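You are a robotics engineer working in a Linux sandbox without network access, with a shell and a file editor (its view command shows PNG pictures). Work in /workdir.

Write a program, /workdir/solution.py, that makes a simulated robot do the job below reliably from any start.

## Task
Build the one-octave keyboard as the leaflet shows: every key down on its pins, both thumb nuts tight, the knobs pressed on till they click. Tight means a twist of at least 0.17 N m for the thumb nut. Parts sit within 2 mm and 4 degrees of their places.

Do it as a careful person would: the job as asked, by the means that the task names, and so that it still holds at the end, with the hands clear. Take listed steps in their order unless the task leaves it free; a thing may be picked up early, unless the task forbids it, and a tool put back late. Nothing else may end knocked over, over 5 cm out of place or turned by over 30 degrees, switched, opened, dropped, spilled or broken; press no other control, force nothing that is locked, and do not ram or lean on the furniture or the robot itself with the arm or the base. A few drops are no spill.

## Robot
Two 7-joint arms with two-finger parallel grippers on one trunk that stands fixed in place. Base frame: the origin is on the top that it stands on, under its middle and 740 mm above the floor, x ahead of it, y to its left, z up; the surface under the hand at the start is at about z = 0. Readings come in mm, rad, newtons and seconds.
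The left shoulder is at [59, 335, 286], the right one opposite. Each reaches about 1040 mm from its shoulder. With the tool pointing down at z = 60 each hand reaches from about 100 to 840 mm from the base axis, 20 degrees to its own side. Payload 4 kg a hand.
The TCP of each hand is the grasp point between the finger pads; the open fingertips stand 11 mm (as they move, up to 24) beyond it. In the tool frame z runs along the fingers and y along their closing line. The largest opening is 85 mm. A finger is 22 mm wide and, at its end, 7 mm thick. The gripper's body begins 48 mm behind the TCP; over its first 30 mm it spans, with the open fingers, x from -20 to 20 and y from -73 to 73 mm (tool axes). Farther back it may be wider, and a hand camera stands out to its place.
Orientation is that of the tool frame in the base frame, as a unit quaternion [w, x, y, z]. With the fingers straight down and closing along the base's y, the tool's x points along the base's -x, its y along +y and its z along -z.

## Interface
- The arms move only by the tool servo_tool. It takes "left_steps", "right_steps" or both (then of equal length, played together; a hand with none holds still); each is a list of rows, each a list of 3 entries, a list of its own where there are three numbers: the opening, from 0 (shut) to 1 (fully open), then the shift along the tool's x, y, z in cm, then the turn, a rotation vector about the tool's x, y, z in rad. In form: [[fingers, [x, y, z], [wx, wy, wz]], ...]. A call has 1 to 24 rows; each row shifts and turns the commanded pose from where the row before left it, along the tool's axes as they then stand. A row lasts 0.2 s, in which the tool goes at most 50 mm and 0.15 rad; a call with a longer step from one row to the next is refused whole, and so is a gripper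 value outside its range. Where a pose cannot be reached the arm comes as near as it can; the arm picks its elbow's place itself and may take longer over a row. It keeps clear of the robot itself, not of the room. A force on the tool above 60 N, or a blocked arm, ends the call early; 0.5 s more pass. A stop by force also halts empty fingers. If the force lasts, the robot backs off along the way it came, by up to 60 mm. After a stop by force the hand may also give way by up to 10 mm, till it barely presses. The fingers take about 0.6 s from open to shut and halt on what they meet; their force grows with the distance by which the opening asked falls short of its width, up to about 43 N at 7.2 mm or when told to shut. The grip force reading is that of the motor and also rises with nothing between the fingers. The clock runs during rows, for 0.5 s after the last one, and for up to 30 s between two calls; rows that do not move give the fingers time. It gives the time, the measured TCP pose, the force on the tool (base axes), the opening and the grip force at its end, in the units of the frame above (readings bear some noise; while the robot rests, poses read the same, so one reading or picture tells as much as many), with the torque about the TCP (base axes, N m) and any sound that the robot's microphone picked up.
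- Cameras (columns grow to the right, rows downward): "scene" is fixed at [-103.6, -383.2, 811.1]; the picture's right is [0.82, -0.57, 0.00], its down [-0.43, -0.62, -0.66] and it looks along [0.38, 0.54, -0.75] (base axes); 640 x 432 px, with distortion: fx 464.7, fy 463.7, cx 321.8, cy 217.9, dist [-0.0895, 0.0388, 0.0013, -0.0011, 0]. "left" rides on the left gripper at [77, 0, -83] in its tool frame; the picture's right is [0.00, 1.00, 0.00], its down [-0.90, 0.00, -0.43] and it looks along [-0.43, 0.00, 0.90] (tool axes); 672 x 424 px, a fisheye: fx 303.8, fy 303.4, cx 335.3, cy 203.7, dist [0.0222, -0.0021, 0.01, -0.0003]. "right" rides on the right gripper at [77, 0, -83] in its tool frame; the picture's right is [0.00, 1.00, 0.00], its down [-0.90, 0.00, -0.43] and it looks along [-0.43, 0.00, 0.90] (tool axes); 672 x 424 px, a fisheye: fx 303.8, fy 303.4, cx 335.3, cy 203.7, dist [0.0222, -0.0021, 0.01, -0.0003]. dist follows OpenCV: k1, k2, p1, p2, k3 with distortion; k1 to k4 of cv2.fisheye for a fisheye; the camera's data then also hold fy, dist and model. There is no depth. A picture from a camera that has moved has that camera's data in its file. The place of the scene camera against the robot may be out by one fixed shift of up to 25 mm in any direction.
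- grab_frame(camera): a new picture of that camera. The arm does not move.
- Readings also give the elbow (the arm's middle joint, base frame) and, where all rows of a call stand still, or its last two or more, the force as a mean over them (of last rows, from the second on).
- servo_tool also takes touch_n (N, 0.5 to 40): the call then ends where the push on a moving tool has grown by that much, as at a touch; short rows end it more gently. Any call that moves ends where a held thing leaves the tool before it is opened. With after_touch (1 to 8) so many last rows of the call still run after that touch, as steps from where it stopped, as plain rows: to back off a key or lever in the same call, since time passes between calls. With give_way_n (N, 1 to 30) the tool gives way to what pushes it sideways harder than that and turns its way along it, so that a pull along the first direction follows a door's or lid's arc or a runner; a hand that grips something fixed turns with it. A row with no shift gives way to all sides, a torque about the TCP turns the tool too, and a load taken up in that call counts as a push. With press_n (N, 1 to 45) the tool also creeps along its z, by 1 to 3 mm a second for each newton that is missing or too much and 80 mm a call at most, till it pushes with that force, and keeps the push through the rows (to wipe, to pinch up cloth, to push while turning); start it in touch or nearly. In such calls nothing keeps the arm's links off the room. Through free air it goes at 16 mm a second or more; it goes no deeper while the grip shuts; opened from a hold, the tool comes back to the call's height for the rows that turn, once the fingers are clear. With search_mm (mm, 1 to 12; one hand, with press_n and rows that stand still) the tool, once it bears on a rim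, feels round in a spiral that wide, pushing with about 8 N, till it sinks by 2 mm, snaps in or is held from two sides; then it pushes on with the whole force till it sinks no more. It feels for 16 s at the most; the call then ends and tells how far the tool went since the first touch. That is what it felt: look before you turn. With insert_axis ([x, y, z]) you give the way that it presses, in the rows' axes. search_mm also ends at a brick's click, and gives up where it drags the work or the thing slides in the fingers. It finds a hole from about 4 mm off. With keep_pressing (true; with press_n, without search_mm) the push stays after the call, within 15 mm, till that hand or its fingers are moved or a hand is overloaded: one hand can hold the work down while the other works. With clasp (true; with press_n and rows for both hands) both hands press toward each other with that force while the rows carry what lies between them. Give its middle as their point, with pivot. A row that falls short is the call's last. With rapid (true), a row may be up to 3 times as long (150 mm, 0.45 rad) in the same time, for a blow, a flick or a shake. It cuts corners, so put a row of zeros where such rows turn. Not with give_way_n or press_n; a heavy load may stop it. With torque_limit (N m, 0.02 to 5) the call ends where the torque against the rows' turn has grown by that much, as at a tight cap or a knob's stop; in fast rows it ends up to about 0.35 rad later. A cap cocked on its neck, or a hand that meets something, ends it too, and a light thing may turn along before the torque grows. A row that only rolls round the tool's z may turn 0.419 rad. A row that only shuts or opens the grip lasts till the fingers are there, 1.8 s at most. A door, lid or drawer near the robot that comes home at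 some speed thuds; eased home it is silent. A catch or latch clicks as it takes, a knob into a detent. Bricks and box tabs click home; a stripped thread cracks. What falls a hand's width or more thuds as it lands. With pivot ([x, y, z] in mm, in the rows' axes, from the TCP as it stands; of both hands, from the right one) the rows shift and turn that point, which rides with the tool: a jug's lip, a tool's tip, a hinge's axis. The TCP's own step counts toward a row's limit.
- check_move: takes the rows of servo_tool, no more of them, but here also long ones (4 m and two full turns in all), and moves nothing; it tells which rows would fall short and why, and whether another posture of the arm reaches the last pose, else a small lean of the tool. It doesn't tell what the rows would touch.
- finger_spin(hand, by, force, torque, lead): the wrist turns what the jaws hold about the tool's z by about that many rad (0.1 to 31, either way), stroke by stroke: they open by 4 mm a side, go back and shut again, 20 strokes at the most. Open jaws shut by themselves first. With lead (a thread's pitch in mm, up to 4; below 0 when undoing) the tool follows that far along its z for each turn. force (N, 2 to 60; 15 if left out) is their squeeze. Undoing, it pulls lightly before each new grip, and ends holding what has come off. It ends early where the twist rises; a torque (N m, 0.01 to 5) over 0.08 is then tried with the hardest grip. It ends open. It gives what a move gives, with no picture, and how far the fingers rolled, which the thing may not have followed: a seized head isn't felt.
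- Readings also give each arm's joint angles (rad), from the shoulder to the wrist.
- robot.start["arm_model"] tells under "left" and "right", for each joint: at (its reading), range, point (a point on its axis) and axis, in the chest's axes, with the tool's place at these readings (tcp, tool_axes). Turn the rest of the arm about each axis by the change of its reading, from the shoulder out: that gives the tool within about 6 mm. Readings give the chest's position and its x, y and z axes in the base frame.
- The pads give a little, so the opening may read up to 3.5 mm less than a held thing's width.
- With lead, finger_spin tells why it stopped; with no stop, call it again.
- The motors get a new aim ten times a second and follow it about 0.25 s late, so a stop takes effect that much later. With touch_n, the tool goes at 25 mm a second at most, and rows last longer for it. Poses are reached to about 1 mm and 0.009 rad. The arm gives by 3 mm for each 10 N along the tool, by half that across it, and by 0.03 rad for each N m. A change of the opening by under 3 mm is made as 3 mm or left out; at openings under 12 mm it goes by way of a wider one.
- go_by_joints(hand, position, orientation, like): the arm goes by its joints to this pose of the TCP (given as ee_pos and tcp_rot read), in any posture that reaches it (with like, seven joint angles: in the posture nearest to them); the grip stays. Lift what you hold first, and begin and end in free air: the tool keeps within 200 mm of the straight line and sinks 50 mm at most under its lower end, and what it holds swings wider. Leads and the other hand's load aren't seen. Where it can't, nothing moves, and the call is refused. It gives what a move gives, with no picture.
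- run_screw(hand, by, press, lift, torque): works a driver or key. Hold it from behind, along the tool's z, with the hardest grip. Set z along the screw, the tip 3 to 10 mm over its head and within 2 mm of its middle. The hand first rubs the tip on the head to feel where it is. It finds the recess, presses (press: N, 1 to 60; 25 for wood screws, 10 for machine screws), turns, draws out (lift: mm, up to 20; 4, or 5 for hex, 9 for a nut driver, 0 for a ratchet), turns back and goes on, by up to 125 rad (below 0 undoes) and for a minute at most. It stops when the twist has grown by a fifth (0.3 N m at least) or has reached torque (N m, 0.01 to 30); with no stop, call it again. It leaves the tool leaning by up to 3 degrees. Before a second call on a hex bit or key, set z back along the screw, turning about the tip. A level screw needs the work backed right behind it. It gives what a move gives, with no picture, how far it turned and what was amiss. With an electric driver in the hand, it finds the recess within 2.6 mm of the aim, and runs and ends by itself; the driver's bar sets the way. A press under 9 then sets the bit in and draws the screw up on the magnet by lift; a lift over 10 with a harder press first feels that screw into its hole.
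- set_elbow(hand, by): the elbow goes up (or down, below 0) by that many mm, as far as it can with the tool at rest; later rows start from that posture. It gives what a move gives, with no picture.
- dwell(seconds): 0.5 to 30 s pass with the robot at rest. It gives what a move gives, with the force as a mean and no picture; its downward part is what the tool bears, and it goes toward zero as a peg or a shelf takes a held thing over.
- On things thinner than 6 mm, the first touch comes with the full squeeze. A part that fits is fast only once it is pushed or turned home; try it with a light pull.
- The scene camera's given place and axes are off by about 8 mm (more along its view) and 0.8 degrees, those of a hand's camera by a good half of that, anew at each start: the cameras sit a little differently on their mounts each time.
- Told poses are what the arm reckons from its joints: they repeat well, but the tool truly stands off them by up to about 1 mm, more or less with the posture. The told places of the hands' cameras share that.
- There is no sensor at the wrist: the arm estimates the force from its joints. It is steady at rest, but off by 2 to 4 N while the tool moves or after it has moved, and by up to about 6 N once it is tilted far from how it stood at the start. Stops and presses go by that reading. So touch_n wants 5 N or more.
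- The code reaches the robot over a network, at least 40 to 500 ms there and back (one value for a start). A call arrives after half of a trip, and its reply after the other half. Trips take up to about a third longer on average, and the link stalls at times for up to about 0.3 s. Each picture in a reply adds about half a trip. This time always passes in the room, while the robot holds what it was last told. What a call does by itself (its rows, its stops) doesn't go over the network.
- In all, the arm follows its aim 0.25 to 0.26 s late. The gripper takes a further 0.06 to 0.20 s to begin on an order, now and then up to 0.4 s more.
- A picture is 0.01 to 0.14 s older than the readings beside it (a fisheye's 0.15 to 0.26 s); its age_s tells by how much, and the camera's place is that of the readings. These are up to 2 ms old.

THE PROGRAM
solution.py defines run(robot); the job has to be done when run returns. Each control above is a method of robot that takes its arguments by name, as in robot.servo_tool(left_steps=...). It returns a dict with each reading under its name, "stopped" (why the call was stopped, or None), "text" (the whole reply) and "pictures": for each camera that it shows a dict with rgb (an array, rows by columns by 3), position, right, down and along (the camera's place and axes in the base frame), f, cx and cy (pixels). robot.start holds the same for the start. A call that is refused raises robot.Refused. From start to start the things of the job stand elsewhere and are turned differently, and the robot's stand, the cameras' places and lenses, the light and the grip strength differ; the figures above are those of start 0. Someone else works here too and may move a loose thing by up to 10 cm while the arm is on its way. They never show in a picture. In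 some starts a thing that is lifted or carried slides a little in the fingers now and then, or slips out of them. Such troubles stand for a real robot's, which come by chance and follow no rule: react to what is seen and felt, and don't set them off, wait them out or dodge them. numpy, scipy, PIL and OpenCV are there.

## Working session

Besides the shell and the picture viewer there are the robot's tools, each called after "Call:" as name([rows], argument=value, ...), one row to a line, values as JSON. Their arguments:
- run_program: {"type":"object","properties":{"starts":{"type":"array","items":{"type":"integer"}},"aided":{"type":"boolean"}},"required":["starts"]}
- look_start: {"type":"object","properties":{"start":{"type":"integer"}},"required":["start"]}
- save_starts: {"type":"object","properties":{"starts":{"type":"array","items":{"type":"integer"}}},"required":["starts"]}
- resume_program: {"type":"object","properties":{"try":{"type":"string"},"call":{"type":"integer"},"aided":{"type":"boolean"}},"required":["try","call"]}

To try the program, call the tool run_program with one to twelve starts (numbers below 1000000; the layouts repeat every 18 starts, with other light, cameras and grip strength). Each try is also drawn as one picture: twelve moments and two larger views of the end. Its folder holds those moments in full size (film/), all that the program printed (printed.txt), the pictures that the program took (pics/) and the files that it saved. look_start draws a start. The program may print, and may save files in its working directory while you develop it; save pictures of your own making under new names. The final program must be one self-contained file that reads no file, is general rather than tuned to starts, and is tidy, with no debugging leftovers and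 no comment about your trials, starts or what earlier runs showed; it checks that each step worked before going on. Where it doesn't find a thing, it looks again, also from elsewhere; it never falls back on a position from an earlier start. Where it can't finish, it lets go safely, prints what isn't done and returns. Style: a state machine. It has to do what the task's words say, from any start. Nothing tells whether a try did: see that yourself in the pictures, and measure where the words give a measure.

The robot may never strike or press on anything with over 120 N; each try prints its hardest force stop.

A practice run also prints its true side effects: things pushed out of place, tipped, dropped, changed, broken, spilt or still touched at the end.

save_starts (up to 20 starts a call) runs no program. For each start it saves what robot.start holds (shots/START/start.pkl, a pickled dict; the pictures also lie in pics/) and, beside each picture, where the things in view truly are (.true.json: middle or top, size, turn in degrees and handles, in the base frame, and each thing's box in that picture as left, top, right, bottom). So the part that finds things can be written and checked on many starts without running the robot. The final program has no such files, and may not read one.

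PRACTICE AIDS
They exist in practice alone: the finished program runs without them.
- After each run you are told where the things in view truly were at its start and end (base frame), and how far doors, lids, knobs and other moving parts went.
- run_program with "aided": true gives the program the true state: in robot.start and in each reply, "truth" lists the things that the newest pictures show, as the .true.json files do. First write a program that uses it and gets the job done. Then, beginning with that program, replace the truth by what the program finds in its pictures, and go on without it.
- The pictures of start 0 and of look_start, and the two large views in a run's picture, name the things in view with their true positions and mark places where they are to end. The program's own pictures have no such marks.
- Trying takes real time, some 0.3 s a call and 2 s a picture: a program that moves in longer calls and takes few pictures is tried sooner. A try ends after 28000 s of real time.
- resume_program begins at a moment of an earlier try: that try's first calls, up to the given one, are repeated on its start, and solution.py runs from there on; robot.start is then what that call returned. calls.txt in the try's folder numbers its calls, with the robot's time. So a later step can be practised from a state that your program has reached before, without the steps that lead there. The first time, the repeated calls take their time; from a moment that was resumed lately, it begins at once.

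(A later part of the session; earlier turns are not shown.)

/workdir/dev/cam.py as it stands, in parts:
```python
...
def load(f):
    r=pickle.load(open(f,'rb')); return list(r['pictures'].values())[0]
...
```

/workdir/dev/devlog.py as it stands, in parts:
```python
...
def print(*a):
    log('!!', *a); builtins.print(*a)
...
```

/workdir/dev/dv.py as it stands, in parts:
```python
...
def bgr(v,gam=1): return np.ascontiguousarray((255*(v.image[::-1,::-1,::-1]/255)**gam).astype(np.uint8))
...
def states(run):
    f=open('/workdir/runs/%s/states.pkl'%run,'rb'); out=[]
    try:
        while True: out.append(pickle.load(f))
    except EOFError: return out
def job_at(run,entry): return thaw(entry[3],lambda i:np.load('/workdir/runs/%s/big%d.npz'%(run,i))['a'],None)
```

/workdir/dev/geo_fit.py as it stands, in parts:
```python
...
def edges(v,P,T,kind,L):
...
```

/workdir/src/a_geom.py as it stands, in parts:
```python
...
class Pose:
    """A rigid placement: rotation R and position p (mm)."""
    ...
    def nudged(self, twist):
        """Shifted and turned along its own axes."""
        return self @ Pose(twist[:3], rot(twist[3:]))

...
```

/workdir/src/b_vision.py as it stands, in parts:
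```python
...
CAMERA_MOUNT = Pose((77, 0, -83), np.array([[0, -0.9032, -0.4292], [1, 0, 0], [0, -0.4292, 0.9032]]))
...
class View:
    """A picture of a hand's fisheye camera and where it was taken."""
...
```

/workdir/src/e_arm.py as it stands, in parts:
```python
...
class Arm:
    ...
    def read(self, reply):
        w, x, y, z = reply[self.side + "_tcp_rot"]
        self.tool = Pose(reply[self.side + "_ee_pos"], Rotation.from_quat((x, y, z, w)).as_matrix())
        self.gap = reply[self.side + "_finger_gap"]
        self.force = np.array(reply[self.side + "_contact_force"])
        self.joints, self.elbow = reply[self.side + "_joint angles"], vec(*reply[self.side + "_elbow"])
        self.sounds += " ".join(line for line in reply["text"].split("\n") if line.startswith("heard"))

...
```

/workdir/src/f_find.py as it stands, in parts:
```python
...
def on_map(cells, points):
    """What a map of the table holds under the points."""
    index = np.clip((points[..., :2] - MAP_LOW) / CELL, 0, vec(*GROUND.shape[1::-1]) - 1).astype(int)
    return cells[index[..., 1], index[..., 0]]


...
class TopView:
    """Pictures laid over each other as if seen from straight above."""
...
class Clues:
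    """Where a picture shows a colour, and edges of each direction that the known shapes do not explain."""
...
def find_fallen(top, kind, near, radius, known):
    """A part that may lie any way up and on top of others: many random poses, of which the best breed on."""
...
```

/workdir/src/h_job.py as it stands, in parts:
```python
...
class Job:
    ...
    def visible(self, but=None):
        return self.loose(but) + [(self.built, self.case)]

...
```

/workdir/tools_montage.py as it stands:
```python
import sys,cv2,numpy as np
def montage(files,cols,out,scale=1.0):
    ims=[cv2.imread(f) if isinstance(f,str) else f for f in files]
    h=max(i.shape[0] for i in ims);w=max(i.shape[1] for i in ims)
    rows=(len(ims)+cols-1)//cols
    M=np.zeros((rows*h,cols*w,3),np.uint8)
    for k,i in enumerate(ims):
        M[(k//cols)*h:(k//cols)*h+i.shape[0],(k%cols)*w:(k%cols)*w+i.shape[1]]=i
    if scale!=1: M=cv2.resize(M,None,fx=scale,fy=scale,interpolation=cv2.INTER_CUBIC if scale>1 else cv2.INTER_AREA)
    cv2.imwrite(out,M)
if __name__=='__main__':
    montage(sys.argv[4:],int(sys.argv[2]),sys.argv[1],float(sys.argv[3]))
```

```bash
cd /workdir && head -c 29000 src/h_job.py
```

```text
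# ---------------------------------------------------------------- the job

SURVEY_HEIGHT, TRAVEL_HEIGHT, CARRY_HEIGHT = 300.0, 125.0, 42.0
SURVEY_STOPS = [(290, -1.15, 0.5), (470, -0.75, 0.6), (400, -0.15, 0.5), (420, 0.45, 0.4), (300, 1.0, 0.4)]
CLOSE_STOPS = [(1.0, 147), (2.6, 117), (4.2, 147)]
TOUCH, NUT_TORQUE, CARRY_STRIDE = 9, 0.25, 22
MOST_SETBACKS = 10


def note(*words):
    pass


class Job:
    """The state machine: each state does its work, checks it and returns the next state."""

    def __init__(self, robot):
        self.robot = robot
        self.arms = [Arm(robot, "left"), Arm(robot, "right")]
        self.parked = set()
        self.room, self.things, self.views = Room(), [], []
        self.case = self.first_case = None
        self.built, self.done = CASE, []
        self.grasp = self.path = None
        self.held = None        # the part's pose in the tool's frame
        self.lost = None        # where a part that has to be looked for was last
        self.home = False       # whether the part was felt or heard to go home
        self.setbacks = self.surveys = self.shifts = self.tries = self.retries = 0

    # ---- helpers

    @property
    def step(self):
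        return STEPS[len(self.done)]

    @property
    def arm(self):
        return self.grasp.arm

    @property
    def ready_arms(self):
        return [arm for arm in self.arms if arm.calibrated]

    @property
    def wanted(self):
        return [step.kind for step in STEPS[len(self.done):]]

    def candidates(self):
        """The things that may serve for this step. A white key of which there is one too many may be misread."""
        kinds = [thing.kind for thing in self.things]
        surplus = [thing for thing in self.things if kinds.count(thing.kind) > self.wanted.count(thing.kind)
                   and thing.kind in WHITE_KINDS and thing.merit < 1]
        if surplus and self.step.kind in WHITE_KINDS and self.step.kind not in kinds:
            min(surplus, key=lambda thing: thing.merit).kind = self.step.kind
        return [thing for thing in self.things if thing.kind is self.step.kind]

    def loose(self, but=None):
        return [(thing.kind.shape, thing.pose) for thing in self.things if thing is not but]

    def visible(self, but=None):
        return self.loose(but) + [(self.built, self.case)]

    def obstacles(self, but=None):
        return [(TRUNK, Pose())] + ([] if self.case is None else self.visible(but) + [(PINS, self.case)])

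    def setback(self, reason, state):
        print(f"{self.step.name}: {reason}")
        self.setbacks += 1
        return state if self.setbacks <= MOST_SETBACKS else self.finish

    def route(self, arm, goal, height, body=None, but=None):
        """A path that the arm can follow, or None."""
        body = hand_points(arm.opening) if body is None else body
        swing = arm.swing(goal)
        for goal_swing in (swing, swing + (2 * math.pi if swing < 2.9 else -2 * math.pi)):
            if -1.5 < goal_swing < 7.3:
                path = plan_route(arm, self.room, self.obstacles(but), goal, goal_swing, body, height)
                if arm.can_follow(path):
                    return path
        return None

    def travel(self, arm, goal, height):
        path = self.route(arm, goal, height)
        self.parked.discard(arm)
        return path is not None and arm.follow(path, rest=2)

    def park(self, arm):
        if arm not in self.parked:
            swings = sorted((0.6, 1.8, 2.9, 4.0, 5.2), key=lambda swing: abs(swing - arm.winding()))
            if any(self.travel(arm, arm.facing(340, 1.2, SURVEY_HEIGHT, swing), 220) for swing in swings):
                if arm.flipped or arm.joints[1] < -0.1 or abs(arm.joints[2]) > 0.9:
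                    arm.straighten()
            self.parked.add(arm)

    def use(self, arm):
        """Gets the other arm out of the way."""
        self.park(self.arms[arm is self.arms[0]])

    def view_closely(self, arm, point, beyond):
        """Pictures of a spot from three sides, each from as low as there is room for."""
        self.use(arm)
        if arm.gap < FULL_OPENING - 5:
            self.travel(arm, arm.within_reach(arm.tool.raised(max(0, 160 - arm.tool.p[2]))), 0)
        arm.opening, views = FULL_OPENING, []
        for swing, lowest in CLOSE_STOPS:
            yaw = arm.polar(point)[1] + arm.sign * swing
            x, y = point[:2] + beyond * vec(math.cos(yaw), math.sin(yaw))
            for z in lowest + vec(0, 40, 80, 130):
                goal = arm.within_reach(hand_pose(x, y, z, yaw))
                if self.room.crowding(goal.raised(-12)(hand_points(FULL_OPENING)), self.obstacles()) < 1:
                    if self.travel(arm, goal, 200 if norm(goal.p - arm.tool.p) > 150 else 0):
                        views.append(arm.look())
                    break
        return views

    def back_off(self):
        self.arm.move(self.arm.within_reach(self.arm.tool.backed(LOOK_HEIGHT)))

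    def over_goal(self, height):
        """The tool's pose with the held part this high over where it is going."""
        goal = self.grasp.rest or self.case @ self.grasp.seat
        return goal.raised(height) @ self.held.inv()

    def bring(self, clearance):
        """Takes the held part to this height over where it is going."""
        arm, goal = self.arm, self.over_goal(clearance)
        body = cargo_points(self.grasp.thing.kind, self.held, self.grasp.width)
        hanging = max(tool.p[2] - tool(body)[:, 2].min() for tool in (arm.tool, goal))
        height = max(CARRY_HEIGHT + hanging, goal.p[2] + 6, arm.tool.p[2] + 30)
        path = self.route(arm, goal.raised(6), height, body)
        return path is not None and arm.follow(path, stride=CARRY_STRIDE) and arm.move(goal, rest=2, touch_n=TOUCH)

    def lost_grip(self):
        return self.arm.gap < self.grasp.width - 4.5

    def mislay(self, thing, reason):
        self.things.remove(thing)
        self.lost = thing.pose
        return self.setback(reason, self.search)

    # ---- states that find things

    def start(self):
        for arm in self.arms[::-1]:
            if arm.flipped or arm.joints[1] < -0.1 or abs(arm.joints[2]) > 1.1:
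                self.park(arm)
        return self.survey

    def survey(self):
        self.views = []
        shift = (0, 0.2, -0.2)[self.surveys % 3]
        self.surveys += 1
        for arm in self.arms:
            self.use(arm)
            if arm.tool.p[2] < 200:
                self.travel(arm, arm.within_reach(arm.tool.raised(200 - arm.tool.p[2])), 0)
            arm.opening = FULL_OPENING
            for radius, azimuth, swing in SURVEY_STOPS[::arm.sign]:
                if self.travel(arm, arm.facing(radius, azimuth + shift, SURVEY_HEIGHT, swing, -0.25), SURVEY_HEIGHT):
                    self.views.append((arm, arm.look()))
        return self.calibrate if self.case is None else self.take_stock

    def calibrate(self):
        for self.case in TopView([view for _, view in self.views]).search(case_pattern([]), 120, 0.2)[:2]:
            found = False
            for arm in self.arms[::-1]:
                views = self.view_closely(arm, self.case.p, 37)
                mount, case, support = calibrate(views, self.case) if len(views) > 1 else (None, None, 0)
                note(arm.side, "calibrated", support, case, mount)
                if support > 0.65:
                    arm.mount, arm.calibrated, self.case, found = mount, True, case, True
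                    self.views += [(arm, view) for view in views]
            if found:
                self.first_case = self.first_case or self.case
                return self.take_stock
        self.case = None
        return self.setback("the case is not to be seen", self.survey)

    def take_stock(self):
        for arm, view in self.views:
            view.camera = view.tool @ arm.mount
        top, self.views = TopView([view for arm, view in self.views if arm.calibrated]), []
        views = best_views(top.views, self.case.p)
        if merit(views, self.built, self.case) < LEAST_MERIT:
            guesses = [self.case] + top.search(case_pattern(self.done), 120, 0.2)[:3]
            fits = [fit_shape(best_views(top.views, guess.p) or views, self.built, guess, (5, 5, 0.5, 0.001, 0.001, 0.04))
                    for guess in guesses]
            self.case = max(fits, key=lambda fit: fit.support).pose
            note("case found again", self.case, [fit.support for fit in fits])
        wanted, fallen, self.things = self.wanted, [thing for thing in self.things if thing.turns or thing.propped], []
        for thing in fallen:
            if thing.kind in wanted and refit(best_views(top.views, thing.pose.p) or views, thing, []).merit > LEAST_MERIT:
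                wanted.remove(thing.kind)
                self.things.append(thing)
        self.things += find_things(top, wanted, self.visible())
        self.room = Room(top.clutter(self.visible()))
        note("things", self.things)
        if not self.candidates():
            near = self.lost or Pose(MIDDLE_OF_TABLE)
            self.lost = find_fallen(top, self.step.kind, near, 300 + 100 * self.setbacks, self.visible()).pose
            return self.setback("not to be seen", self.search)
        if not self.done and self.shifts < 3 and awkwardness(self.ready_arms, self.case) > 60:
            return self.shift_case
        return self.choose

    def search(self):
        """Looks closely for a part that has fallen or been moved."""
        kind, seat = self.step.kind, self.case @ self.step.seat
        arm = min(self.ready_arms, key=lambda arm: abs(arm.polar(self.lost.p)[0] - 430) + 100 * (arm in self.parked))
        views = self.view_closely(arm, self.lost.p, 10)
        if len(views) < 2:
            return self.survey
        if self.home and on_seat(views, kind, seat, [(self.built, self.case)]):
            return self.accept
        self.things = [refit(views, thing, self.visible(thing)) if norm(thing.pose.p - self.lost.p) < 100 else thing
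                       for thing in self.things]
        self.things = [thing for thing in self.things if thing.merit > LEAST_MERIT / 2]
        found = find_fallen(TopView(views), kind, self.lost, 140, self.visible())
        note("searched", found, found.turns, found.propped)
        if found.merit < LEAST_MERIT:
            return self.survey
        self.lost, self.home, off = None, False, seat.inv() @ found.pose
        if (norm(off(kind.middle)[:2]) < 2.5 and off.p[2] < kind.caught and off.tilt < 0.15
                and (kind.round or abs(off.yaw) < 0.07) and self.grasp and self.grasp.seat and self.retries < 3):
            self.retries += 1
            self.use(self.arm)
            self.arm.opening = self.grasp.opening
            tool = self.case @ self.grasp.seat @ self.grasp.grip
            if self.travel(self.arm, tool.raised(30), TRAVEL_HEIGHT):
                if kind is not NUT_KIND:
                    return self.press
                if self.arm.settle(tool.raised(off.p[2] + 1), touch_n=TOUCH):
                    return self.tighten
                self.back_off()
        self.things.append(found)
        return self.choose

    def shift_case(self):
        """Slides the empty case a little if some of its seats are out of both arms' reach."""
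        first, known = self.first_case, self.loose() + [(TRUNK, Pose())]
        body = lattice((-113, -88, 3), (113, 88, 23), 10)
        goals = [Pose.flat(*(first.p + way * vec(math.cos(angle), math.sin(angle), 0)), first.yaw + turn)
                 for way, angle, turn in product((25, 40), np.arange(12) * math.pi / 6, (0, 0.25, -0.25))]
        goal = min(goals, key=lambda goal: awkwardness(self.ready_arms, goal) + 5 * self.room.crowding(goal(body), known))
        ways = [grasp for arm in self.ready_arms
                for grasp in grasps(arm, Thing(CASE_KIND, self.case), self.room, known + [(PINS, self.case)])]
        self.shifts += 1
        for self.grasp in sorted(ways, key=lambda way: way.cost + strain(way.arm, goal @ way.grip))[:8]:
            arm, take, put = self.arm, self.case @ self.grasp.grip, goal @ self.grasp.grip
            self.use(arm)
            arm.opening = self.grasp.width + 8
            path = self.route(arm, take.backed(LOOK_HEIGHT), TRAVEL_HEIGHT)
            note("shift", goal, self.grasp)
            if path and arm.can_follow(path + [take, put]):
                self.parked.discard(arm)
                gripped = arm.follow(path) and arm.settle(take.backed(20)) and arm.settle(take, touch_n=TOUCH)
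                if gripped:
                    arm.set_opening(0)
                    arm.move(put, touch_n=20)
                    arm.set_opening(self.grasp.width + 6)
                self.back_off()
                if gripped:
                    self.case = self.grasp = None
                    return self.survey
        return self.choose

    # ---- states that fetch a part

    def cheapest(self, thing):
        ways = [grasp for arm in self.ready_arms for grasp in grasps(arm, thing, self.room, self.obstacles(thing))]
        for grasp in ways:
            grasp.cost += 0.5 * (grasp.arm in self.parked)
        return sorted(ways, key=lambda way: way.cost)

    def to_seat(self, ways):
        options = []
        for grasp in ways[:40]:
            seated = seatings(grasp, self.step.seat, self.built, self.case, self.room, self.obstacles(grasp.thing)[:-2])
            options += sorted(seated, key=lambda way: way.cost)[:2]
        return options

    def to_table(self, ways):
        options, thing = [], ways[0].thing
        spots = self.room.free_spots(self.obstacles(thing), thing.pose.p)
        for grasp in ways:
            if len(options) < 40:
                staged = stagings(grasp, spots, self.room, self.obstacles(thing))
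                options += sorted(staged, key=lambda way: way.cost)[:3]
        return options

    def cost_after(self, grasp):
        """What the grasp costs together with the next one, from where it sets its thing down."""
        self.things.remove(grasp.thing)
        ways = self.cheapest(Thing(grasp.thing.kind, grasp.rest))
        onward = ways and (self.to_table if ways[0].thing.turns else self.to_seat)(ways)
        self.things.append(grasp.thing)
        return grasp.cost + min((way.cost for way in onward), default=math.inf)

    def options(self):
        """The ways to go on with this step, best first. A part that has fallen is cleared first."""
        things = self.candidates()
        fallen = [thing for thing in things if thing.turns or thing.propped]
        for group in (fallen, [thing for thing in things if thing not in fallen]):
            ways = [some for thing in group if (some := self.cheapest(thing))]
            yield from sorted((way for some in ways for way in self.to_seat(some)), key=lambda way: way.cost)[:14]
            staged = sorted((way for some in ways for way in self.to_table(some)), key=lambda way: way.cost)
            for batch in (staged[:6], staged[6:12], staged[12:18]):
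                costs = {way: self.cost_after(way) for way in batch}
                yield from sorted((way for way in batch if costs[way] < math.inf), key=costs.get)

    def choose(self):
        if not self.candidates():
            return self.survey
        for arm in self.arms:
            if arm.flipped:
                self.park(arm)
        for grasp in self.options():
            arm, thing = grasp.arm, grasp.thing
            self.use(arm)
            take, put = thing.pose @ grasp.take, (grasp.rest or self.case @ grasp.seat) @ grasp.grip
            look, hover = arm.within_reach(take.backed(LOOK_HEIGHT)), put.raised(thing.kind.entry + HOVER_HEIGHT)
            arm.opening = grasp.opening
            self.path = self.route(arm, look, TRAVEL_HEIGHT, but=thing)
            onward = arm.leg(take.raised(45), hover, arm.swing(take), arm.swing(put))
            if self.path and arm.can_follow(self.path + [take, take.raised(45)] + onward + [put]):
                self.grasp = grasp
                note("chosen", self.step.name, grasp)
                return self.approach
        for arm in self.arms:
            self.park(arm)
            arm.straighten()
        return self.setback("out of reach", self.survey)

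    def approach(self):
        thing = self.grasp.thing
        self.parked.discard(self.arm)
        if not self.arm.follow(self.path, rest=2):
            self.back_off()
            return self.setback("the way to it was blocked", self.survey)
        if thing.propped:
            return self.grip
        views, others = [self.arm.look()], self.visible(thing)
        if thing.turns:
            seen = refit(views, thing, others)
        else:
            rivals = identify(views, WHITE_KINDS if thing.kind in WHITE_KINDS else [thing.kind], thing.pose, others)
            seen = max(rivals, key=lambda rival: rival.merit + 0.1 * rival.resembles(thing))
        seen = right_side_up(views, seen)
        note("seen", seen, thing.pose.twist_to(seen.pose))
        if seen.merit < LEAST_MERIT:
            return self.mislay(thing, "no longer where it was")
        same = seen.resembles(thing)
        thing.kind, thing.pose, thing.merit = seen.kind, seen.pose, 1
        return self.grip if same else self.setback("not as it was seen before", self.choose)

    def grip(self):
        arm, grasp = self.arm, self.grasp
        tool = grasp.thing.pose @ grasp.take
        if not (arm.move(tool.backed(20), touch_n=TOUCH) and arm.move(tool.backed(3), touch_n=TOUCH)
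                and arm.settle(tool, touch_n=TOUCH)):
            self.back_off()
            grasp.thing.shunned.append(grasp.take)
            return self.setback("something is in the way of the fingers", self.choose)
        arm.set_opening(0)
        if abs(arm.gap - grasp.width) > 3:
            arm.set_opening(max(grasp.opening, arm.gap + 6))
            self.back_off()
            return self.mislay(grasp.thing, "the fingers did not get it")
        self.held = grasp.grip.nudged(tool.twist_to(arm.tool) * (1, 0, 1, 0, 1, 0)).inv()
        self.things.remove(grasp.thing)
        if grasp.thing.kind is PANEL_KIND:     # its stand stays behind
            self.room = Room(np.maximum(self.room.heights, height_map([(PANEL, grasp.thing.pose.raised(-5))])))
        self.tries, self.home, arm.sounds = 0, False, ""
        return self.carry

    def carry(self):
        arrived = self.bring(self.step.kind.entry + HOVER_HEIGHT)
        if self.lost_grip():
            return self.dropped
        return self.align if arrived else self.setback("could not be brought to its place", self.put_back)

    def set_down(self):
        arm, grasp = self.arm, self.grasp
        if arm.move(self.over_goal(6), touch_n=TOUCH):
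            arm.move(self.over_goal(-0.5), touch_n=6, stride=1.5)
        if self.lost_grip():
            return self.dropped
        arm.set_opening(grasp.width + 9)
        self.things.append(Thing(grasp.thing.kind, grasp.rest))
        self.held = None
        self.back_off()
        return self.setback("set down, to be gripped anew", self.choose)

    def put_back(self):
        self.grasp.seat, self.grasp.rest = None, self.grasp.thing.pose
        self.bring(15)
        self.set_down()
        return self.survey if self.setbacks <= MOST_SETBACKS else self.finish

    def dropped(self):
        self.lost, self.held = self.arm.tool @ self.held, None
        self.back_off()
        return self.setback("it slipped from the fingers", self.search)

    # ---- states that fit a part

    def align(self):
        arm, kind = self.arm, self.step.kind
        view = arm.look()
        guess = arm.tool @ self.held
        fit = fit_held(view, kind, guess, arm.tool)
        note("held", guess.twist_to(fit.pose), fit.support, merit([view], kind.shape, fit.pose))
        if fit.support > 0.4:
            self.held = arm.tool.inv() @ fit.pose
        if self.grasp.rest:
            return self.set_down
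        case = fit_shape([view], self.built, self.case, (1.5, 1.5, 0.4, 0.001, 0.001, 0.006), (5, 3, 2, 2),
                         [(kind.shape, fit.pose)])
        note("case", self.case.twist_to(case.pose), case.support, case.count)
        if fit.support <= 0.4 or case.support <= 0.4:
            arm.move(arm.tool)
            return self.dropped if self.lost_grip() else self.setback("cannot be seen over its place", self.put_back)
        self.case = case.pose
        return self.insert

    def insert(self):
        arm, grasp, kind = self.arm, self.grasp, self.step.kind
        free = arm.settle(self.over_goal(kind.entry + 2), touch_n=TOUCH)
        if free and not kind.round:
            free = arm.move(self.over_goal(kind.caught + 4), touch_n=TOUCH)
        if free:
            arm.move(self.over_goal(grasp.release), touch_n=TOUCH, stride=3)
        if kind.round and self.tries and not self.lost_grip() and arm.tool.p[2] > self.over_goal(kind.caught).p[2]:
            arm.feel_for_hole()
        left = arm.tool.p[2] - self.over_goal(0).p[2]
        note("inserted", left, self.over_goal(left).twist_to(arm.tool), arm.force)
        if self.lost_grip():
            return self.dropped
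        if left < kind.caught:
            self.tries = 0
            return self.tighten if kind is NUT_KIND else self.release
        arm.move(self.over_goal(kind.entry + HOVER_HEIGHT), rest=2)
        self.tries += 1
        return self.align if self.tries < 5 else self.setback("does not go on its pins", self.put_back)

    def release(self):
        self.arm.set_opening(self.grasp.width + (8 if self.step.kind.round else 4.5))
        self.held = None
        return self.press

    def press(self):
        """Presses the part home with the shut fingers, which also feel how high it stands."""
        arm, kind, seat = self.arm, self.step.kind, self.case @ self.grasp.seat
        tool = seat @ pinch(*kind.top, heading(seat.inv() @ arm.tool), -lean(self.grasp.grip)[1], 0)
        arm.move(arm.tool.raised(tool.p[2] + kind.caught + 6 - arm.tool.p[2]), rest=0)
        arm.set_opening(0)
        arm.move(tool.raised(kind.caught))
        for force in (26, 36) if kind is KNOB_KIND else (TOUCH, 18):
            arm.move(tool.raised(-8 - force / 2), touch_n=force, stride=2.5)
            left = arm.tool.p[2] - tool.p[2]
            note("pressed", force, left, arm.force, arm.sounds)
            arm.move(tool.raised(kind.caught), rest=0)
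            self.home = -3 < left < 1.8 and (kind is not KNOB_KIND or "snap" in arm.sounds or (force > 30 and left < 1))
            if self.home:
                break
        return self.check

    def tighten(self):
        """The nut is tight when a fresh try no longer turns it."""
        arm, self.held = self.arm, None
        lowest = (self.case @ self.grasp.seat @ self.grasp.grip).p[2] + 1.5
        for _ in range(7):
            rolled, stopped = arm.spin(NUT_TORQUE)
            if "torque" in stopped and rolled < 3:
                return self.press
            if stopped and "torque" not in stopped:
                break
            if arm.tool.p[2] < lowest - 0.5:
                arm.move(arm.tool.raised(lowest - arm.tool.p[2]))
        return self.check

    def check(self):
        arm, seat = self.arm, self.case @ self.grasp.seat
        arm.move(arm.within_reach(arm.tool.raised((seat @ self.grasp.grip).p[2] + LOOK_HEIGHT - arm.tool.p[2])), rest=0)
        arm.opening = max(self.grasp.opening, 40)
        arm.move(arm.tool, rest=4)
        if self.home and on_seat([arm.look()], self.step.kind, seat, [(self.built, self.case)]):
            return self.accept
        self.lost = seat
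        return self.setback("does not sit right", self.search)

    def accept(self):
        self.built = self.built.joined(self.step.kind.shape, self.step.seat.p)
        self.done.append(self.step)
        self.grasp, self.lost, self.home, self.setbacks, self.retries = None, None, False, 0, 0
        return self.choose if len(self.done) < len(STEPS) else self.inspect

    def inspect(self):
        arm = min(self.ready_arms, key=lambda arm: abs(arm.polar(self.case.p)[0] - 430) + 200 * (arm in self.parked))
        views = self.view_closely(arm, self.case.p, 37)
        if views:
            case = fit_shape(views, self.built, self.case, (2, 2, 1, 0.002, 0.002, 0.01), (5, 3, 2, 2)).pose
            parts = {step: (step.kind.shape, case @ step.seat) for step in STEPS}
            for step in STEPS:
                others = [(CASE, case)] + [part for other, part in parts.items() if other is not step]
                if not on_seat(views, step.kind, case @ step.seat, others):
                    print(f"{step.name}: not clearly seen on its seat at the end")
        return self.finish

    def finish(self):
        if self.held is not None:
            self.put_back()
        for arm in self.arms:
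            self.park(arm)
        if len(self.done) < len(STEPS):
            print("Not done:", ", ".join(step.name for step in STEPS[len(self.done):]))

    def refused(self, state, refusal):
        """The state to go on with after the robot refused a call."""
        if state == self.finish or len(self.done) == len(STEPS):
            return None if state == self.finish else self.finish
        return self.setback(f"the robot refused: {refusal}", self.survey if self.held is None else self.put_back)


def run(robot):
    job = Job(robot)
    state = job.start
    while state:
        try:
            state = state()
        except robot.Refused as refusal:
            state = job.refused(state, refusal)
```

```bash
cd /workdir && cat dev/build.sh dev/persist.py dev/devlog.py dev/mkdrop.py dev/brief.sh dev/resume.py; cat tmp/ff2.py; cat tmp/ff.py; ls dev tmp | head -150
```

```text
#!/bin/bash
cd /workdir; cat src/*.py dev/persist.py dev/devlog.py "$@" > solution.py; python -c "import ast;ast.parse(open('solution.py').read())"; python -m pyflakes solution.py 2>/dev/null | grep -v redefinition | head


# ---- dev only: freezing the job's state
import base64, io, pickle, zlib
def _named():
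    g = globals(); d = {k: g[k] for k in 'Pose Thing Grasp Arm Room Job Shape CASE C_KEY D_KEY E_KEY TOP_KEY BLACK_KIND PANEL_KIND NUT_KIND KNOB_KIND CASE_KIND'.split()}
    d.update({s.name: s for s in STEPS}); return d
def freeze(job, bigs):
    names = {id(v): k for k, v in _named().items()}; f = io.BytesIO()
    class P(pickle.Pickler):
        def persistent_id(self, o):
            if id(o) in names: return ('g', names[id(o)])
            if o is job.robot: return ('robot', 0)
            if o is job.views: return ('views', 0)
            if o is job.built: return ('built', 0)
            if o is job.room:
                for i, b in enumerate(bigs):
                    if b is o: break
                else:
                    i = len(bigs); bigs.append(o)
                    np.savez_compressed('big%d.npz' % i, a=o.heights.astype(np.uint16) if o is job.room else o[::10, ::10].astype(np.float16))
                return ('room' if o is job.room else 'table', i)
    P(f).dump(job); return f.getvalue()
def thaw(blob, big, robot):
    class U(pickle.Unpickler):
        def persistent_load(self, k):
            if k[0] == 'g': return _named()[k[1]]
            if k[0] == 'room': return Room(big(k[1]).astype(np.float32))
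            if k[0] == 'table': return cv2.resize(big(k[1]).astype(np.float32), GROUND.shape[1::-1])
            return dict(robot=robot, views=[], built=CASE)[k[0]]
    job = U(io.BytesIO(blob)).load()
    for s in job.done: job.built = job.built.joined(s.kind.shape, s.seat.p)
    return job


# ---- dev only: logging
import builtins, pickle, time
_log = open('log.txt', 'w')
np.set_printoptions(precision=2, suppress=True, linewidth=200)
def log(*a):
    builtins.print(*a, file=_log, flush=True)
def desc(p): return '%s yaw %.1f up %s' % (p.p, math.degrees(p.yaw), np.round(p.R[2], 2))
def tw(a, b): return a.twist_to(b) * [1, 1, 1, 1e3, 1e3, 1e3]
def extra(r):
    return [l[:230] for l in r['text'].split('\n') if not l.startswith(('left_', 'right_', 'chest', 'clock', 'truth', 'left joints allow', 'right joints allow'))]
_N = dict(views=0, calls=0)
class _Spy:
    def __init__(self, robot): self._r = robot; self.start = robot.start; self.Refused = robot.Refused
    def __getattr__(self, name):
        f = getattr(self._r, name)
        def call(**k):
            _N['calls'] += 1
            try: r = f(**k)
            except self.Refused as e:
                log('#%d' % _N['calls'], name, 'REFUSED', str(e)[:300]); raise
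            if name == 'check_move':
                if 'short' in r['text']: log('#%d' % _N['calls'], 'check', r['text'][:260])
            elif name != 'grab_frame':
                s = k.get('hand') or ('left' if 'left_steps' in k else 'right')
                o = {a: b for a, b in k.items() if not a.endswith('_steps') and a != 'hand'}
                log('#%d' % _N['calls'], s[0], name if name != 'servo_tool' else '%d rows' % len(k[s + '_steps']), o or '', 't=%.1f' % r['clock'], r[s + '_ee_pos'], 'F', r[s + '_contact_force'], 'gap %.1f/%.0f' % (r[s + '_finger_gap'], r[s + '_grip_force']), 'J', np.round(r[s + '_joint angles'], 1), extra(r) or '')
            return r
        return call
_look = Arm.look
def _saving_look(self):
    pic = self.robot.grab_frame(camera=self.side)["pictures"][self.side]
    name = 'v%03d' % _N['views']; _N['views'] += 1
    pickle.dump(dict(pic=pic, p=self.tool.p, R=self.tool.R, gap=self.gap, side=self.side, mount=CAMERA_MOUNT.twist_to(self.mount)), open(name + '.pkl', 'wb'))
    log('#%d' % _N['calls'], 'look', name)
    return View(pic, self.tool, self.mount, self.gap)
Arm.look = _saving_look
def _fmt(a):
    if isinstance(a, Pose): return desc(a)
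    if isinstance(a, Thing): return '<%s%s %s m%.2f>' % (a.kind.name, WHITE_KINDS.index(a.kind) if a.kind in WHITE_KINDS else '', desc(a.pose), a.merit)
    if isinstance(a, Grasp): return '%s %s grip %s lean %s open %.0f rel %.0f cost %.2f%s' % (a.arm.side, _fmt(a.thing), a.grip.p.round(), lean(a.thing.pose @ a.take)[:2], a.opening, a.release, a.cost, ' -> %s lean %s' % (desc(a.rest), lean(a.rest @ a.grip)[:2]) if a.rest else '')
    if isinstance(a, (list, tuple)): return '[' + (',\n    ' if a and isinstance(a[0], Thing) else ', ').join(_fmt(x) for x in a) + ']'
    if isinstance(a, np.ndarray) and a.shape == (6,): return str(a * [1, 1, 1, 1e3, 1e3, 1e3])
    if isinstance(a, (float, np.floating)): return '%.2f' % a
    return str(a)
def note(*a): log('  >>', *[_fmt(x) for x in a])
def print(*a):
    log('!!', *a); builtins.print(*a)
_states = open('states.pkl', 'wb')
def _dump(job, name):
    pickle.dump((_N['calls'], _N['views'], name, freeze(job, _N.setdefault('big', []))), _states); _states.flush()
def _run(robot):
    job = Job(robot); state = job.start; t0 = time.time()
    if RESUME:
        name, blob, bigs = pickle.loads(zlib.decompress(base64.b64decode(RESUME)))
        job = thaw(blob, lambda i: bigs[i], robot); state = getattr(job, name)
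        for a in job.arms: a.read(robot.start)
    while state:
        log('== %s (%d done) real %.0f cpu %.0f' % (state.__name__, len(job.done), time.time() - t0, time.process_time())); _dump(job, state.__name__)
        if len(job.done) >= STOP_AFTER and state.__name__ == 'choose': break
        try: state = state()
        except robot.Refused as refusal: state = job.refused(state, refusal)
STOP_AFTER, RESUME = 99, None
def run(robot):
    _run(_Spy(robot))
import sys,pickle
keys=[tuple(round(v) for v in pickle.load(open('/workdir/shots/%s/start.pkl'%s,'rb'))['left_ee_pos']) for s in sys.argv[1:]]
open('/workdir/tmp/drop.py','w').write('''
# dev: drop every part once on the way
_rng = None; _dropped = set(); _carry = Job.carry
def carry(self):
    global _rng
    _rng = _rng or np.random.default_rng(int(abs(self.first_case.p[0]) * 1000))
    if self.step in _dropped or (self.step.kind is PANEL_KIND and _rng.random() < 0.5): return _carry(self)
    _dropped.add(self.step); arm = self.arm; follow = arm.follow
    def cut(path, rest=0, stride=49.5, **o):
        del arm.follow
        k = int(_rng.integers(2, len(path) + 1)); follow(path[:k])
        if self.step.kind is not PANEL_KIND and _rng.random() < 0.75:
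            t = arm.tool.raised(20); follow([t, Pose(t.p, rot(unit(_rng.normal(size=3) * (1, 1, 0)) * _rng.uniform(0.3, 0.9)) @ t.R)])
        arm.set_opening(self.grasp.width + 20); arm.set_opening(0); return False
    arm.follow = cut
    return _carry(self)
def run(robot):
    if any(norm(vec(*robot.start['left_ee_pos']) - k) < 2 for k in %r):
        Job.carry = carry; STEPS[:] = [STEPS[i] for i in (0, 1, 8, 13, 14, 16)]
    _run(_Spy(robot))
'''%keys)
print(keys)
#!/bin/bash
# brief.sh run [from-line] [to-line]: notes, looks and messages only
sed -n "${2:-1},${3:-99999}p" /workdir/runs/$1/log.txt | grep -E "^  >>|^!!|look v|^== (survey|search|take)|REFUSED|heard" | grep -v ">> things" | sed -e 's/^#\([0-9]*\) look v\([0-9]*\)/@v\2/' -e 's/J \[[^]]*\]//' -e 's/ real .*//' | tr -s ' ' | awk '/^@v/{printf "%s ",$0; next}{print}' | cut -c1-${W:-230}
# usage: resume.py RUN CALL STATE [extra.py] -> builds solution.py that goes on from that state
import sys,subprocess; exec(open('/workdir/dev/dv.py').read())
run,call,name=sys.argv[1],int(sys.argv[2]),sys.argv[3]
e=[e for e in states(run) if e[0]<=call and e[2]==name][-1]; bigs={}
def big(i): bigs[i]=np.load('/workdir/runs/%s/big%d.npz'%(run,i))['a']; return bigs[i]
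thaw(e[3],big,None)
open('/workdir/tmp/res.py','w').write('RESUME = %r\n'%base64.b64encode(zlib.compress(pickle.dumps((name,e[3],bigs)))))
subprocess.run(['/workdir/dev/build.sh','tmp/res.py']+sys.argv[4:]); print('resume at own call',e[0])
import resource
exec(open('/workdir/tmp/ff.py').read().split("if __name__")[0])
for run in sys.argv[1:]:
    L=[l for l in open('/workdir/runs/%s/log.txt'%run) if '>> searched' in l]
    for (job,V,n),l in zip(cases(run),L):
        if len(V)<2: continue
        name=l.split('<')[1].split(' [')[0]
        kind={'white key0':C_KEY,'white key1':D_KEY,'white key2':E_KEY,'white key3':TOP_KEY,'black key':BLACK_KIND,'panel':PANEL_KIND,'knob':KNOB_KIND,'thumb nut':NUT_KIND}[name]
        t0=time.time(); f=find_fallen(TopView(V),kind,job.lost,140,job.visible())
        print(run[4:],n,WHITE_KINDS.index(f.kind) if f.kind in WHITE_KINDS else '',f.pose.p.round(1),f.pose.R[2].round(2),round(f.merit,2),f.turns,f.propped,'|',' '.join(l.split('<')[1].split()),'%.0fs %dM'%(time.time()-t0,resource.getrusage(resource.RUSAGE_SELF).ru_maxrss//1024),flush=True)
exec(open('/workdir/dev/dv.py').read())
def vw(run,n):
    d=pickle.load(open('/workdir/runs/%s/v%03d.pkl'%(run,n),'rb')); return View(d['pic'],Pose(d['p'],d['R']),CAMERA_MOUNT.nudged(d['mount']),d['gap'])
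def cases(run):
    S=states(run)
    for a,b in zip(S,S[1:]):
        if a[2]=='search': yield job_at(run,a),[vw(run,n) for n in range(a[1],b[1])],a[1]
if __name__=='__main__':
  run=sys.argv[1]
  for job,V,n in cases(run):
    if n==int(sys.argv[2]):
        kind=D_KEY
        print(job.lost.p,len(job.things),[(t.kind.name,t.pose.p) for t in job.things])
        print('table',on_map(job.table,job.lost.p))
        for v in V:
            print(v.sample(v.project(job.lost(vec(0,-30,24))[None]),v.tones), v.sample(v.project(job.lost(vec(-60,-30,-17))[None]),v.tones))
        t=refit(V,Thing(kind,job.lost.raised(8)),job.visible()); print(t.pose.p,t.merit)
        f=find_fallen(V,job.table,kind,job.lost,140,job.visible()); print(f.pose.p,f.pose.R[2],f.merit)
        ims=[]
        for v in V:
            c=Clues(v,'white',on_map(job.table,job.lost.p),job.visible()); ims.append(np.vstack([bgr(v),(255*np.dstack([c.colour,c.edges.max(0),c.edges.max(0)])[::-1,::-1]).astype(np.uint8)]))
        cv2.imwrite('tmp/a.png',np.hstack(ims))
dev:
arm0.py
around.sh
base.py
brief.sh
build.sh
cam.py
devlog.py
dv.py
ed.py
exp1.py
exp2.py
exp_common.py
geo_fit.py
look.py
mkdrop.py
models_p.py
persist.py
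resume.py
show.py
survey1.py
survey2.py
survey3.py
survey4.py
world.py

tmp:
a.png
b.png
ba.npy
ba.py
c.png
c1.py
chk.py
col.py
drop.py
e1.py
ff.py
ff2.py
g2.py
g3.py
geo.pkl
m1.png
m2.png
mem.py
mounts.pkl
mounts0.pkl
mounts18.pkl
o.py
o1
o1.txt
o2
o2.py
o2.txt
orth.py
sheet.py
stop.py
t.py
t1.py
t2.py
t3.py
t4.py
t5.py
t6.py
t7.py
t8.py
t9.py
things0.pkl
things1.pkl
things10.pkl
things11.pkl
things12.pkl
things13.pkl
things14.pkl
things15.pkl
things16.pkl
things17.pkl
things2.pkl
things3.pkl
things4.pkl
things5.pkl
things6.pkl
things7.pkl
things8.pkl
things9.pkl
world0.pkl
world1.pkl
world10.pkl
world11.pkl
world12.pkl
world13.pkl
world14.pkl
world15.pkl
world16.pkl
world17.pkl
world2.pkl
world3.pkl
world4.pkl
world5.pkl
world6.pkl
world7.pkl
world8.pkl
world9.pkl
```

```bash
cd /workdir && cat dev/dv.py dev/look.py dev/ed.py tmp/c1.py; ls runs/013_start7 | head -30; cat > tmp/ff.py <<'EOF'
exec(open('/workdir/dev/dv.py').read())
def vw(run,n):
    d=pickle.load(open('/workdir/runs/%s/v%03d.pkl'%(run,n),'rb')); return View(d['pic'],Pose(d['p'],d['R']),CAMERA_MOUNT.nudged(d['mount']),d['gap'])
def cases(run):
    S=states(run)
    for a,b in zip(S,S[1:]):
        if a[2]=='search': yield job_at(run,a),[vw(run,n) for n in range(a[1],b[1])],a[1]
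if __name__=='__main__':
  run=sys.argv[1]
  for job,V,n in cases(run):
    if n==int(sys.argv[2]):
        kind=eval(sys.argv[3]); top=TopView(V)
        print(job.lost.p,len(job.things),[(t.kind.name,t.pose.p) for t in job.things])
        table=on_map(top.table,job.lost.p); print('table',table)
        f=find_fallen(top,kind,job.lost,140,job.visible()); print(f.pose.p,f.pose.R[2],f.merit)
        ims=[]
        for v in V:
            c=Clues(v,kind.colour,table,job.visible()); ims.append(np.vstack([bgr(v),np.dstack([255*c.colour,c.edges.max(0),c.edges.max(0)])[::-1,::-1].astype(np.uint8)]))
        cv2.imwrite('tmp/a.png',np.hstack(ims))
EOF
python tmp/ff.py 013_start7 65 D_KEY
```

```text
# dev helpers: exec the sources in one namespace
import glob,pickle,sys,os,time
sys.path.insert(0,'/workdir')
for _f in sorted(glob.glob('/workdir/src/*.py')): exec(compile(open(_f).read(),_f,'exec'))
from tools_montage import montage
np.set_printoptions(precision=3,suppress=True,linewidth=170)
def told_tool(pic):
    u,_,vt=np.linalg.svd(np.array([pic['right'],pic['down'],pic['along']]).T)
    return Pose(pic['position'],u@vt)@CAMERA_MOUNT.inv()
def oldview(f,d=np.zeros(6),gap=85):
    pic=list(pickle.load(open('/workdir/runs/'+f+'.pkl','rb'))['pictures'].values())[0]
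    return View(pic,told_tool(pic),CAMERA_MOUNT.nudged(np.array(d,float)),gap)
def draw(view,items,scale=2,crop=None,gam=0.75,others=(),flip=True):
    im=cv2.resize((255*(view.image[:,:,::-1]/255)**gam).astype(np.uint8),None,fx=scale,fy=scale,interpolation=cv2.INTER_CUBIC)
    for shape,pose in items:
        m=match_edges(view,shape,pose,2,[o for o in others if o[1] is not pose])
        if not len(m.points): continue
        for a,t,e in zip(view.project(pose(m.points)),m.trust,m.misses(pose)):
            c=(0,255,0) if t>.5 and abs(e)<.9 else (0,0,255) if t>.5 else (255,128,0)
            cv2.circle(im,(int(((a[0]+.5)*scale-.5)*16),int(((a[1]+.5)*scale-.5)*16)),13,c,-1,cv2.LINE_AA,4)
    if crop is not None:
        c=view.project(crop[0])*scale; w,h=crop[1:]
        im=cv2.getRectSubPix(im,(w,h),(float(round(c[0])),float(round(c[1]))))
    return np.ascontiguousarray(im[::-1,::-1]) if flip else im
def bundle(views,objs,g,free,mount0,reaches=(6,4,3,2,2,2),vs=(.4,.4,.4,.0015,.0015,.0015),ms=(3,3,3,.01,.01,.01),verbose=True):
    """objs: list of [builder(g), pose, sigma, view indices]; fits free params, object poses, mount and per-view errors"""
    nk=len(free);no=len(objs);nv=len(views)
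    sg=np.r_[np.full(nk,1.5),np.concatenate([o[2] for o in objs]),ms,np.tile(vs,nv)]; x=np.zeros(len(sg))
    def state(x):
        gg=dict(g)
        for n,(k,v) in enumerate(zip(free,x)): gg[k]=g[k]+v+0.004+0.0011*(n*7%13)
        for i,v in enumerate(views): v.camera=v.tool@mount0.nudged(x[nk+6*no:nk+6*no+6]+x[nk+6*no+6+6*i:nk+6*no+12+6*i])
        return gg,[o[1].nudged(x[nk+6*i:nk+6*i+6]) for i,o in enumerate(objs)]
    def pts(shape,m,pose):
        r=shape.edges[m.index]; eye=pose.inv()(m.view.camera.p); ac=unit(np.cross(r[:,3:6],unit(eye-r[:,:3])))
        sgn=np.where(r[:,15]!=0,r[:,15],np.sign((ac*(r[:,6:9]+r[:,9:12])).sum(1)))
        return r[:,:3]+ac*(sgn*r[:,12])[:,None]
    for reach in reaches:
        gg,poses=state(x); shapes=[o[0](gg) for o in objs]
        M=[(i,match_edges(views[j],shapes[i],poses[i],reach,[(shapes[k],poses[k]) for k in range(no) if k!=i])) for i,o in enumerate(objs) for j in o[3]]
        M=[m for m in M if len(m[1].points)]
        def res(x,rebuild=False):
            gg,poses=state(x); sh=[o[0](gg) for o in objs] if rebuild else shapes
            if any(len(a.edges)!=len(b.edges) for a,b in zip(sh,shapes)): return None
            return np.concatenate([((m.view.project(poses[i](pts(sh[i],m,poses[i]) if rebuild else m.points))-m.found)*m.normals).sum(1) for i,m in M])
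        r=res(x); tr=np.concatenate([m.trust for i,m in M]); J=[]
        for k in range(len(x)):
            e=np.zeros(len(x));e[k]=sg[k]*1e-4; a=res(x+e,k<nk)
            J.append((a-r)*1e4 if a is not None else (r-res(x-e,True))*1e4)
        J=np.array(J).T; d=np.zeros(len(x))
        for sc in np.geomspace(.6,.25,8)*reach:
            w=tr/(1+((r+J@d)/sc)**2)**2/1.0; H=J.T@(J*w[:,None])+np.eye(len(x)); d=-np.linalg.solve(H,J.T@(w*r)+x/sg)
        x=x+d*sg
    gg,poses=state(x); sd=np.sqrt(np.diag(np.linalg.inv(H)))*sg
    if verbose:
        print('n',len(r),'med',np.median(abs(r+J@d)[tr>.5]))
        print(', '.join('%s=%.2f(%.2f)'%(k,gg[k],s) for k,s in zip(free,sd)))
        print('mount',x[nk+6*no:nk+6*no+6]*[1,1,1,1e3,1e3,1e3],'view rms',x[nk+6*no+6:].reshape(-1,6).std(0)*[1,1,1,1e3,1e3,1e3])
        for p in poses: print(p.p,round(math.degrees(p.yaw),2),round(math.degrees(p.tilt),2),end=' | ')
        print()
    return gg,poses,mount0.nudged(x[nk+6*no:nk+6*no+6])
def view_of(f,mount=None):
    d=pickle.load(open(f if f.startswith('/') else '/workdir/runs/'+f+'.pkl','rb'))
    return View(d['pic'],Pose(d['p'],d['R']),mount or CAMERA_MOUNT,d['gap'])
SURVEY={s-108:('008' if s<117 else '009')+'_start%d'%s for s in range(108,126)}
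def load_views(run,mounts=None,n=999):
    out=[]
    for f in sorted(glob.glob('/workdir/runs/%s/v*.pkl'%run))[:n]:
        d=pickle.load(open(f,'rb')); m=CAMERA_MOUNT.nudged(mounts[d['side']] if mounts else d['mount'])
        v=View(d['pic'],Pose(d['p'],d['R']),m,d['gap']); v.side=d['side']; v.name=f[-8:-4]; out.append(v)
    return out
def truth(run,name): return [Pose.flat(*t['centre'][:2],0,math.radians(t['yaw'])) for t in pickle.load(open('/workdir/runs/%s/truth.pkl'%run,'rb')) if name in t['name']]
def bgr(v,gam=1): return np.ascontiguousarray((255*(v.image[::-1,::-1,::-1]/255)**gam).astype(np.uint8))
exec(open('/workdir/dev/persist.py').read())
def states(run):
    f=open('/workdir/runs/%s/states.pkl'%run,'rb'); out=[]
    try:
        while True: out.append(pickle.load(f))
    except EOFError: return out
def job_at(run,entry): return thaw(entry[3],lambda i:np.load('/workdir/runs/%s/big%d.npz'%(run,i))['a'],None)
# usage: look.py run cols scale v1 v2 ...   (run may be repeated as run/vNNN)
import sys; exec(open('/workdir/dev/dv.py').read())
run,cols,sc=sys.argv[1],int(sys.argv[2]),float(sys.argv[3]); ims=[]
for n in sys.argv[4:]:
    v=view_of(n if '/' in n else run+'/v%03d'%int(n)); im=cv2.resize(bgr(v,.8),None,fx=sc,fy=sc,interpolation=cv2.INTER_AREA if sc<1 else cv2.INTER_CUBIC)
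    cv2.putText(im,n,(5,18),0,.6,(0,255,255),2); ims.append(im)
while len(ims)%cols: ims.append(0*ims[0])
cv2.imwrite('/workdir/tmp/a.png',np.vstack([np.hstack(ims[i:i+cols]) for i in range(0,len(ims),cols)]))
def sub(p,*pairs):
    p='/workdir/src/'+p; s=open(p).read()
    for a,b in pairs:
        if isinstance(a,tuple):
            i=s.index(a[0]); j=s.index(a[1],i) if a[1] else len(s); s=s[:i]+b+s[j:]
        else:
            assert s.count(a)==1,(p,a,s.count(a)); s=s.replace(a,b)
    open(p,'w').write(s)
exec(open('/workdir/dev/dv.py').read())
run=sys.argv[1]; P=vec(*map(float,sys.argv[2].split(','))); ims=[]
for n in sys.argv[3:]:
    f='/workdir/runs/%s/v%03d.pkl'%(run,int(n)); d=pickle.load(open(f,'rb')); v=View(d['pic'],Pose(d['p'],d['R']),CAMERA_MOUNT.nudged(d['mount']),d['gap'])
    im=draw(v,[],3,(P,600,500),.55); cv2.putText(im,n,(5,18),0,.6,(0,255,255),2); ims.append(im)
while len(ims)%3: ims.append(0*ims[0])
cv2.imwrite('tmp/a.png',np.vstack([np.hstack(ims[i:i+3]) for i in range(0,len(ims),3)]))
big0.npz
big1.npz
big10.npz
big11.npz
big12.npz
big2.npz
big3.npz
big4.npz
big5.npz
big6.npz
big7.npz
big8.npz
big9.npz
calls.txt
film
film.png
log.txt
pics
printed.txt
solution.py
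states.pkl
v000.pkl
v001.pkl
v002.pkl
v003.pkl
v004.pkl
v005.pkl
v006.pkl
v007.pkl
v008.pkl
[322.036  92.503  17.259] 5 [('panel', array([479.876,  29.555,  17.38 ])), ('white key', array([ 379.726, -296.014,   -0.402])), ('thumb nut', array([ 300.418, -142.509,   -0.263])), ('knob', array([ 422.138, -235.767,    0.474])), ('black key', array([464.706, 310.032,  -1.289]))]
table [ 0.075 -0.356  4.5  ]
[156.308 142.543  17.432] [-0.692  0.073  0.718] 0.22285739397528817
```

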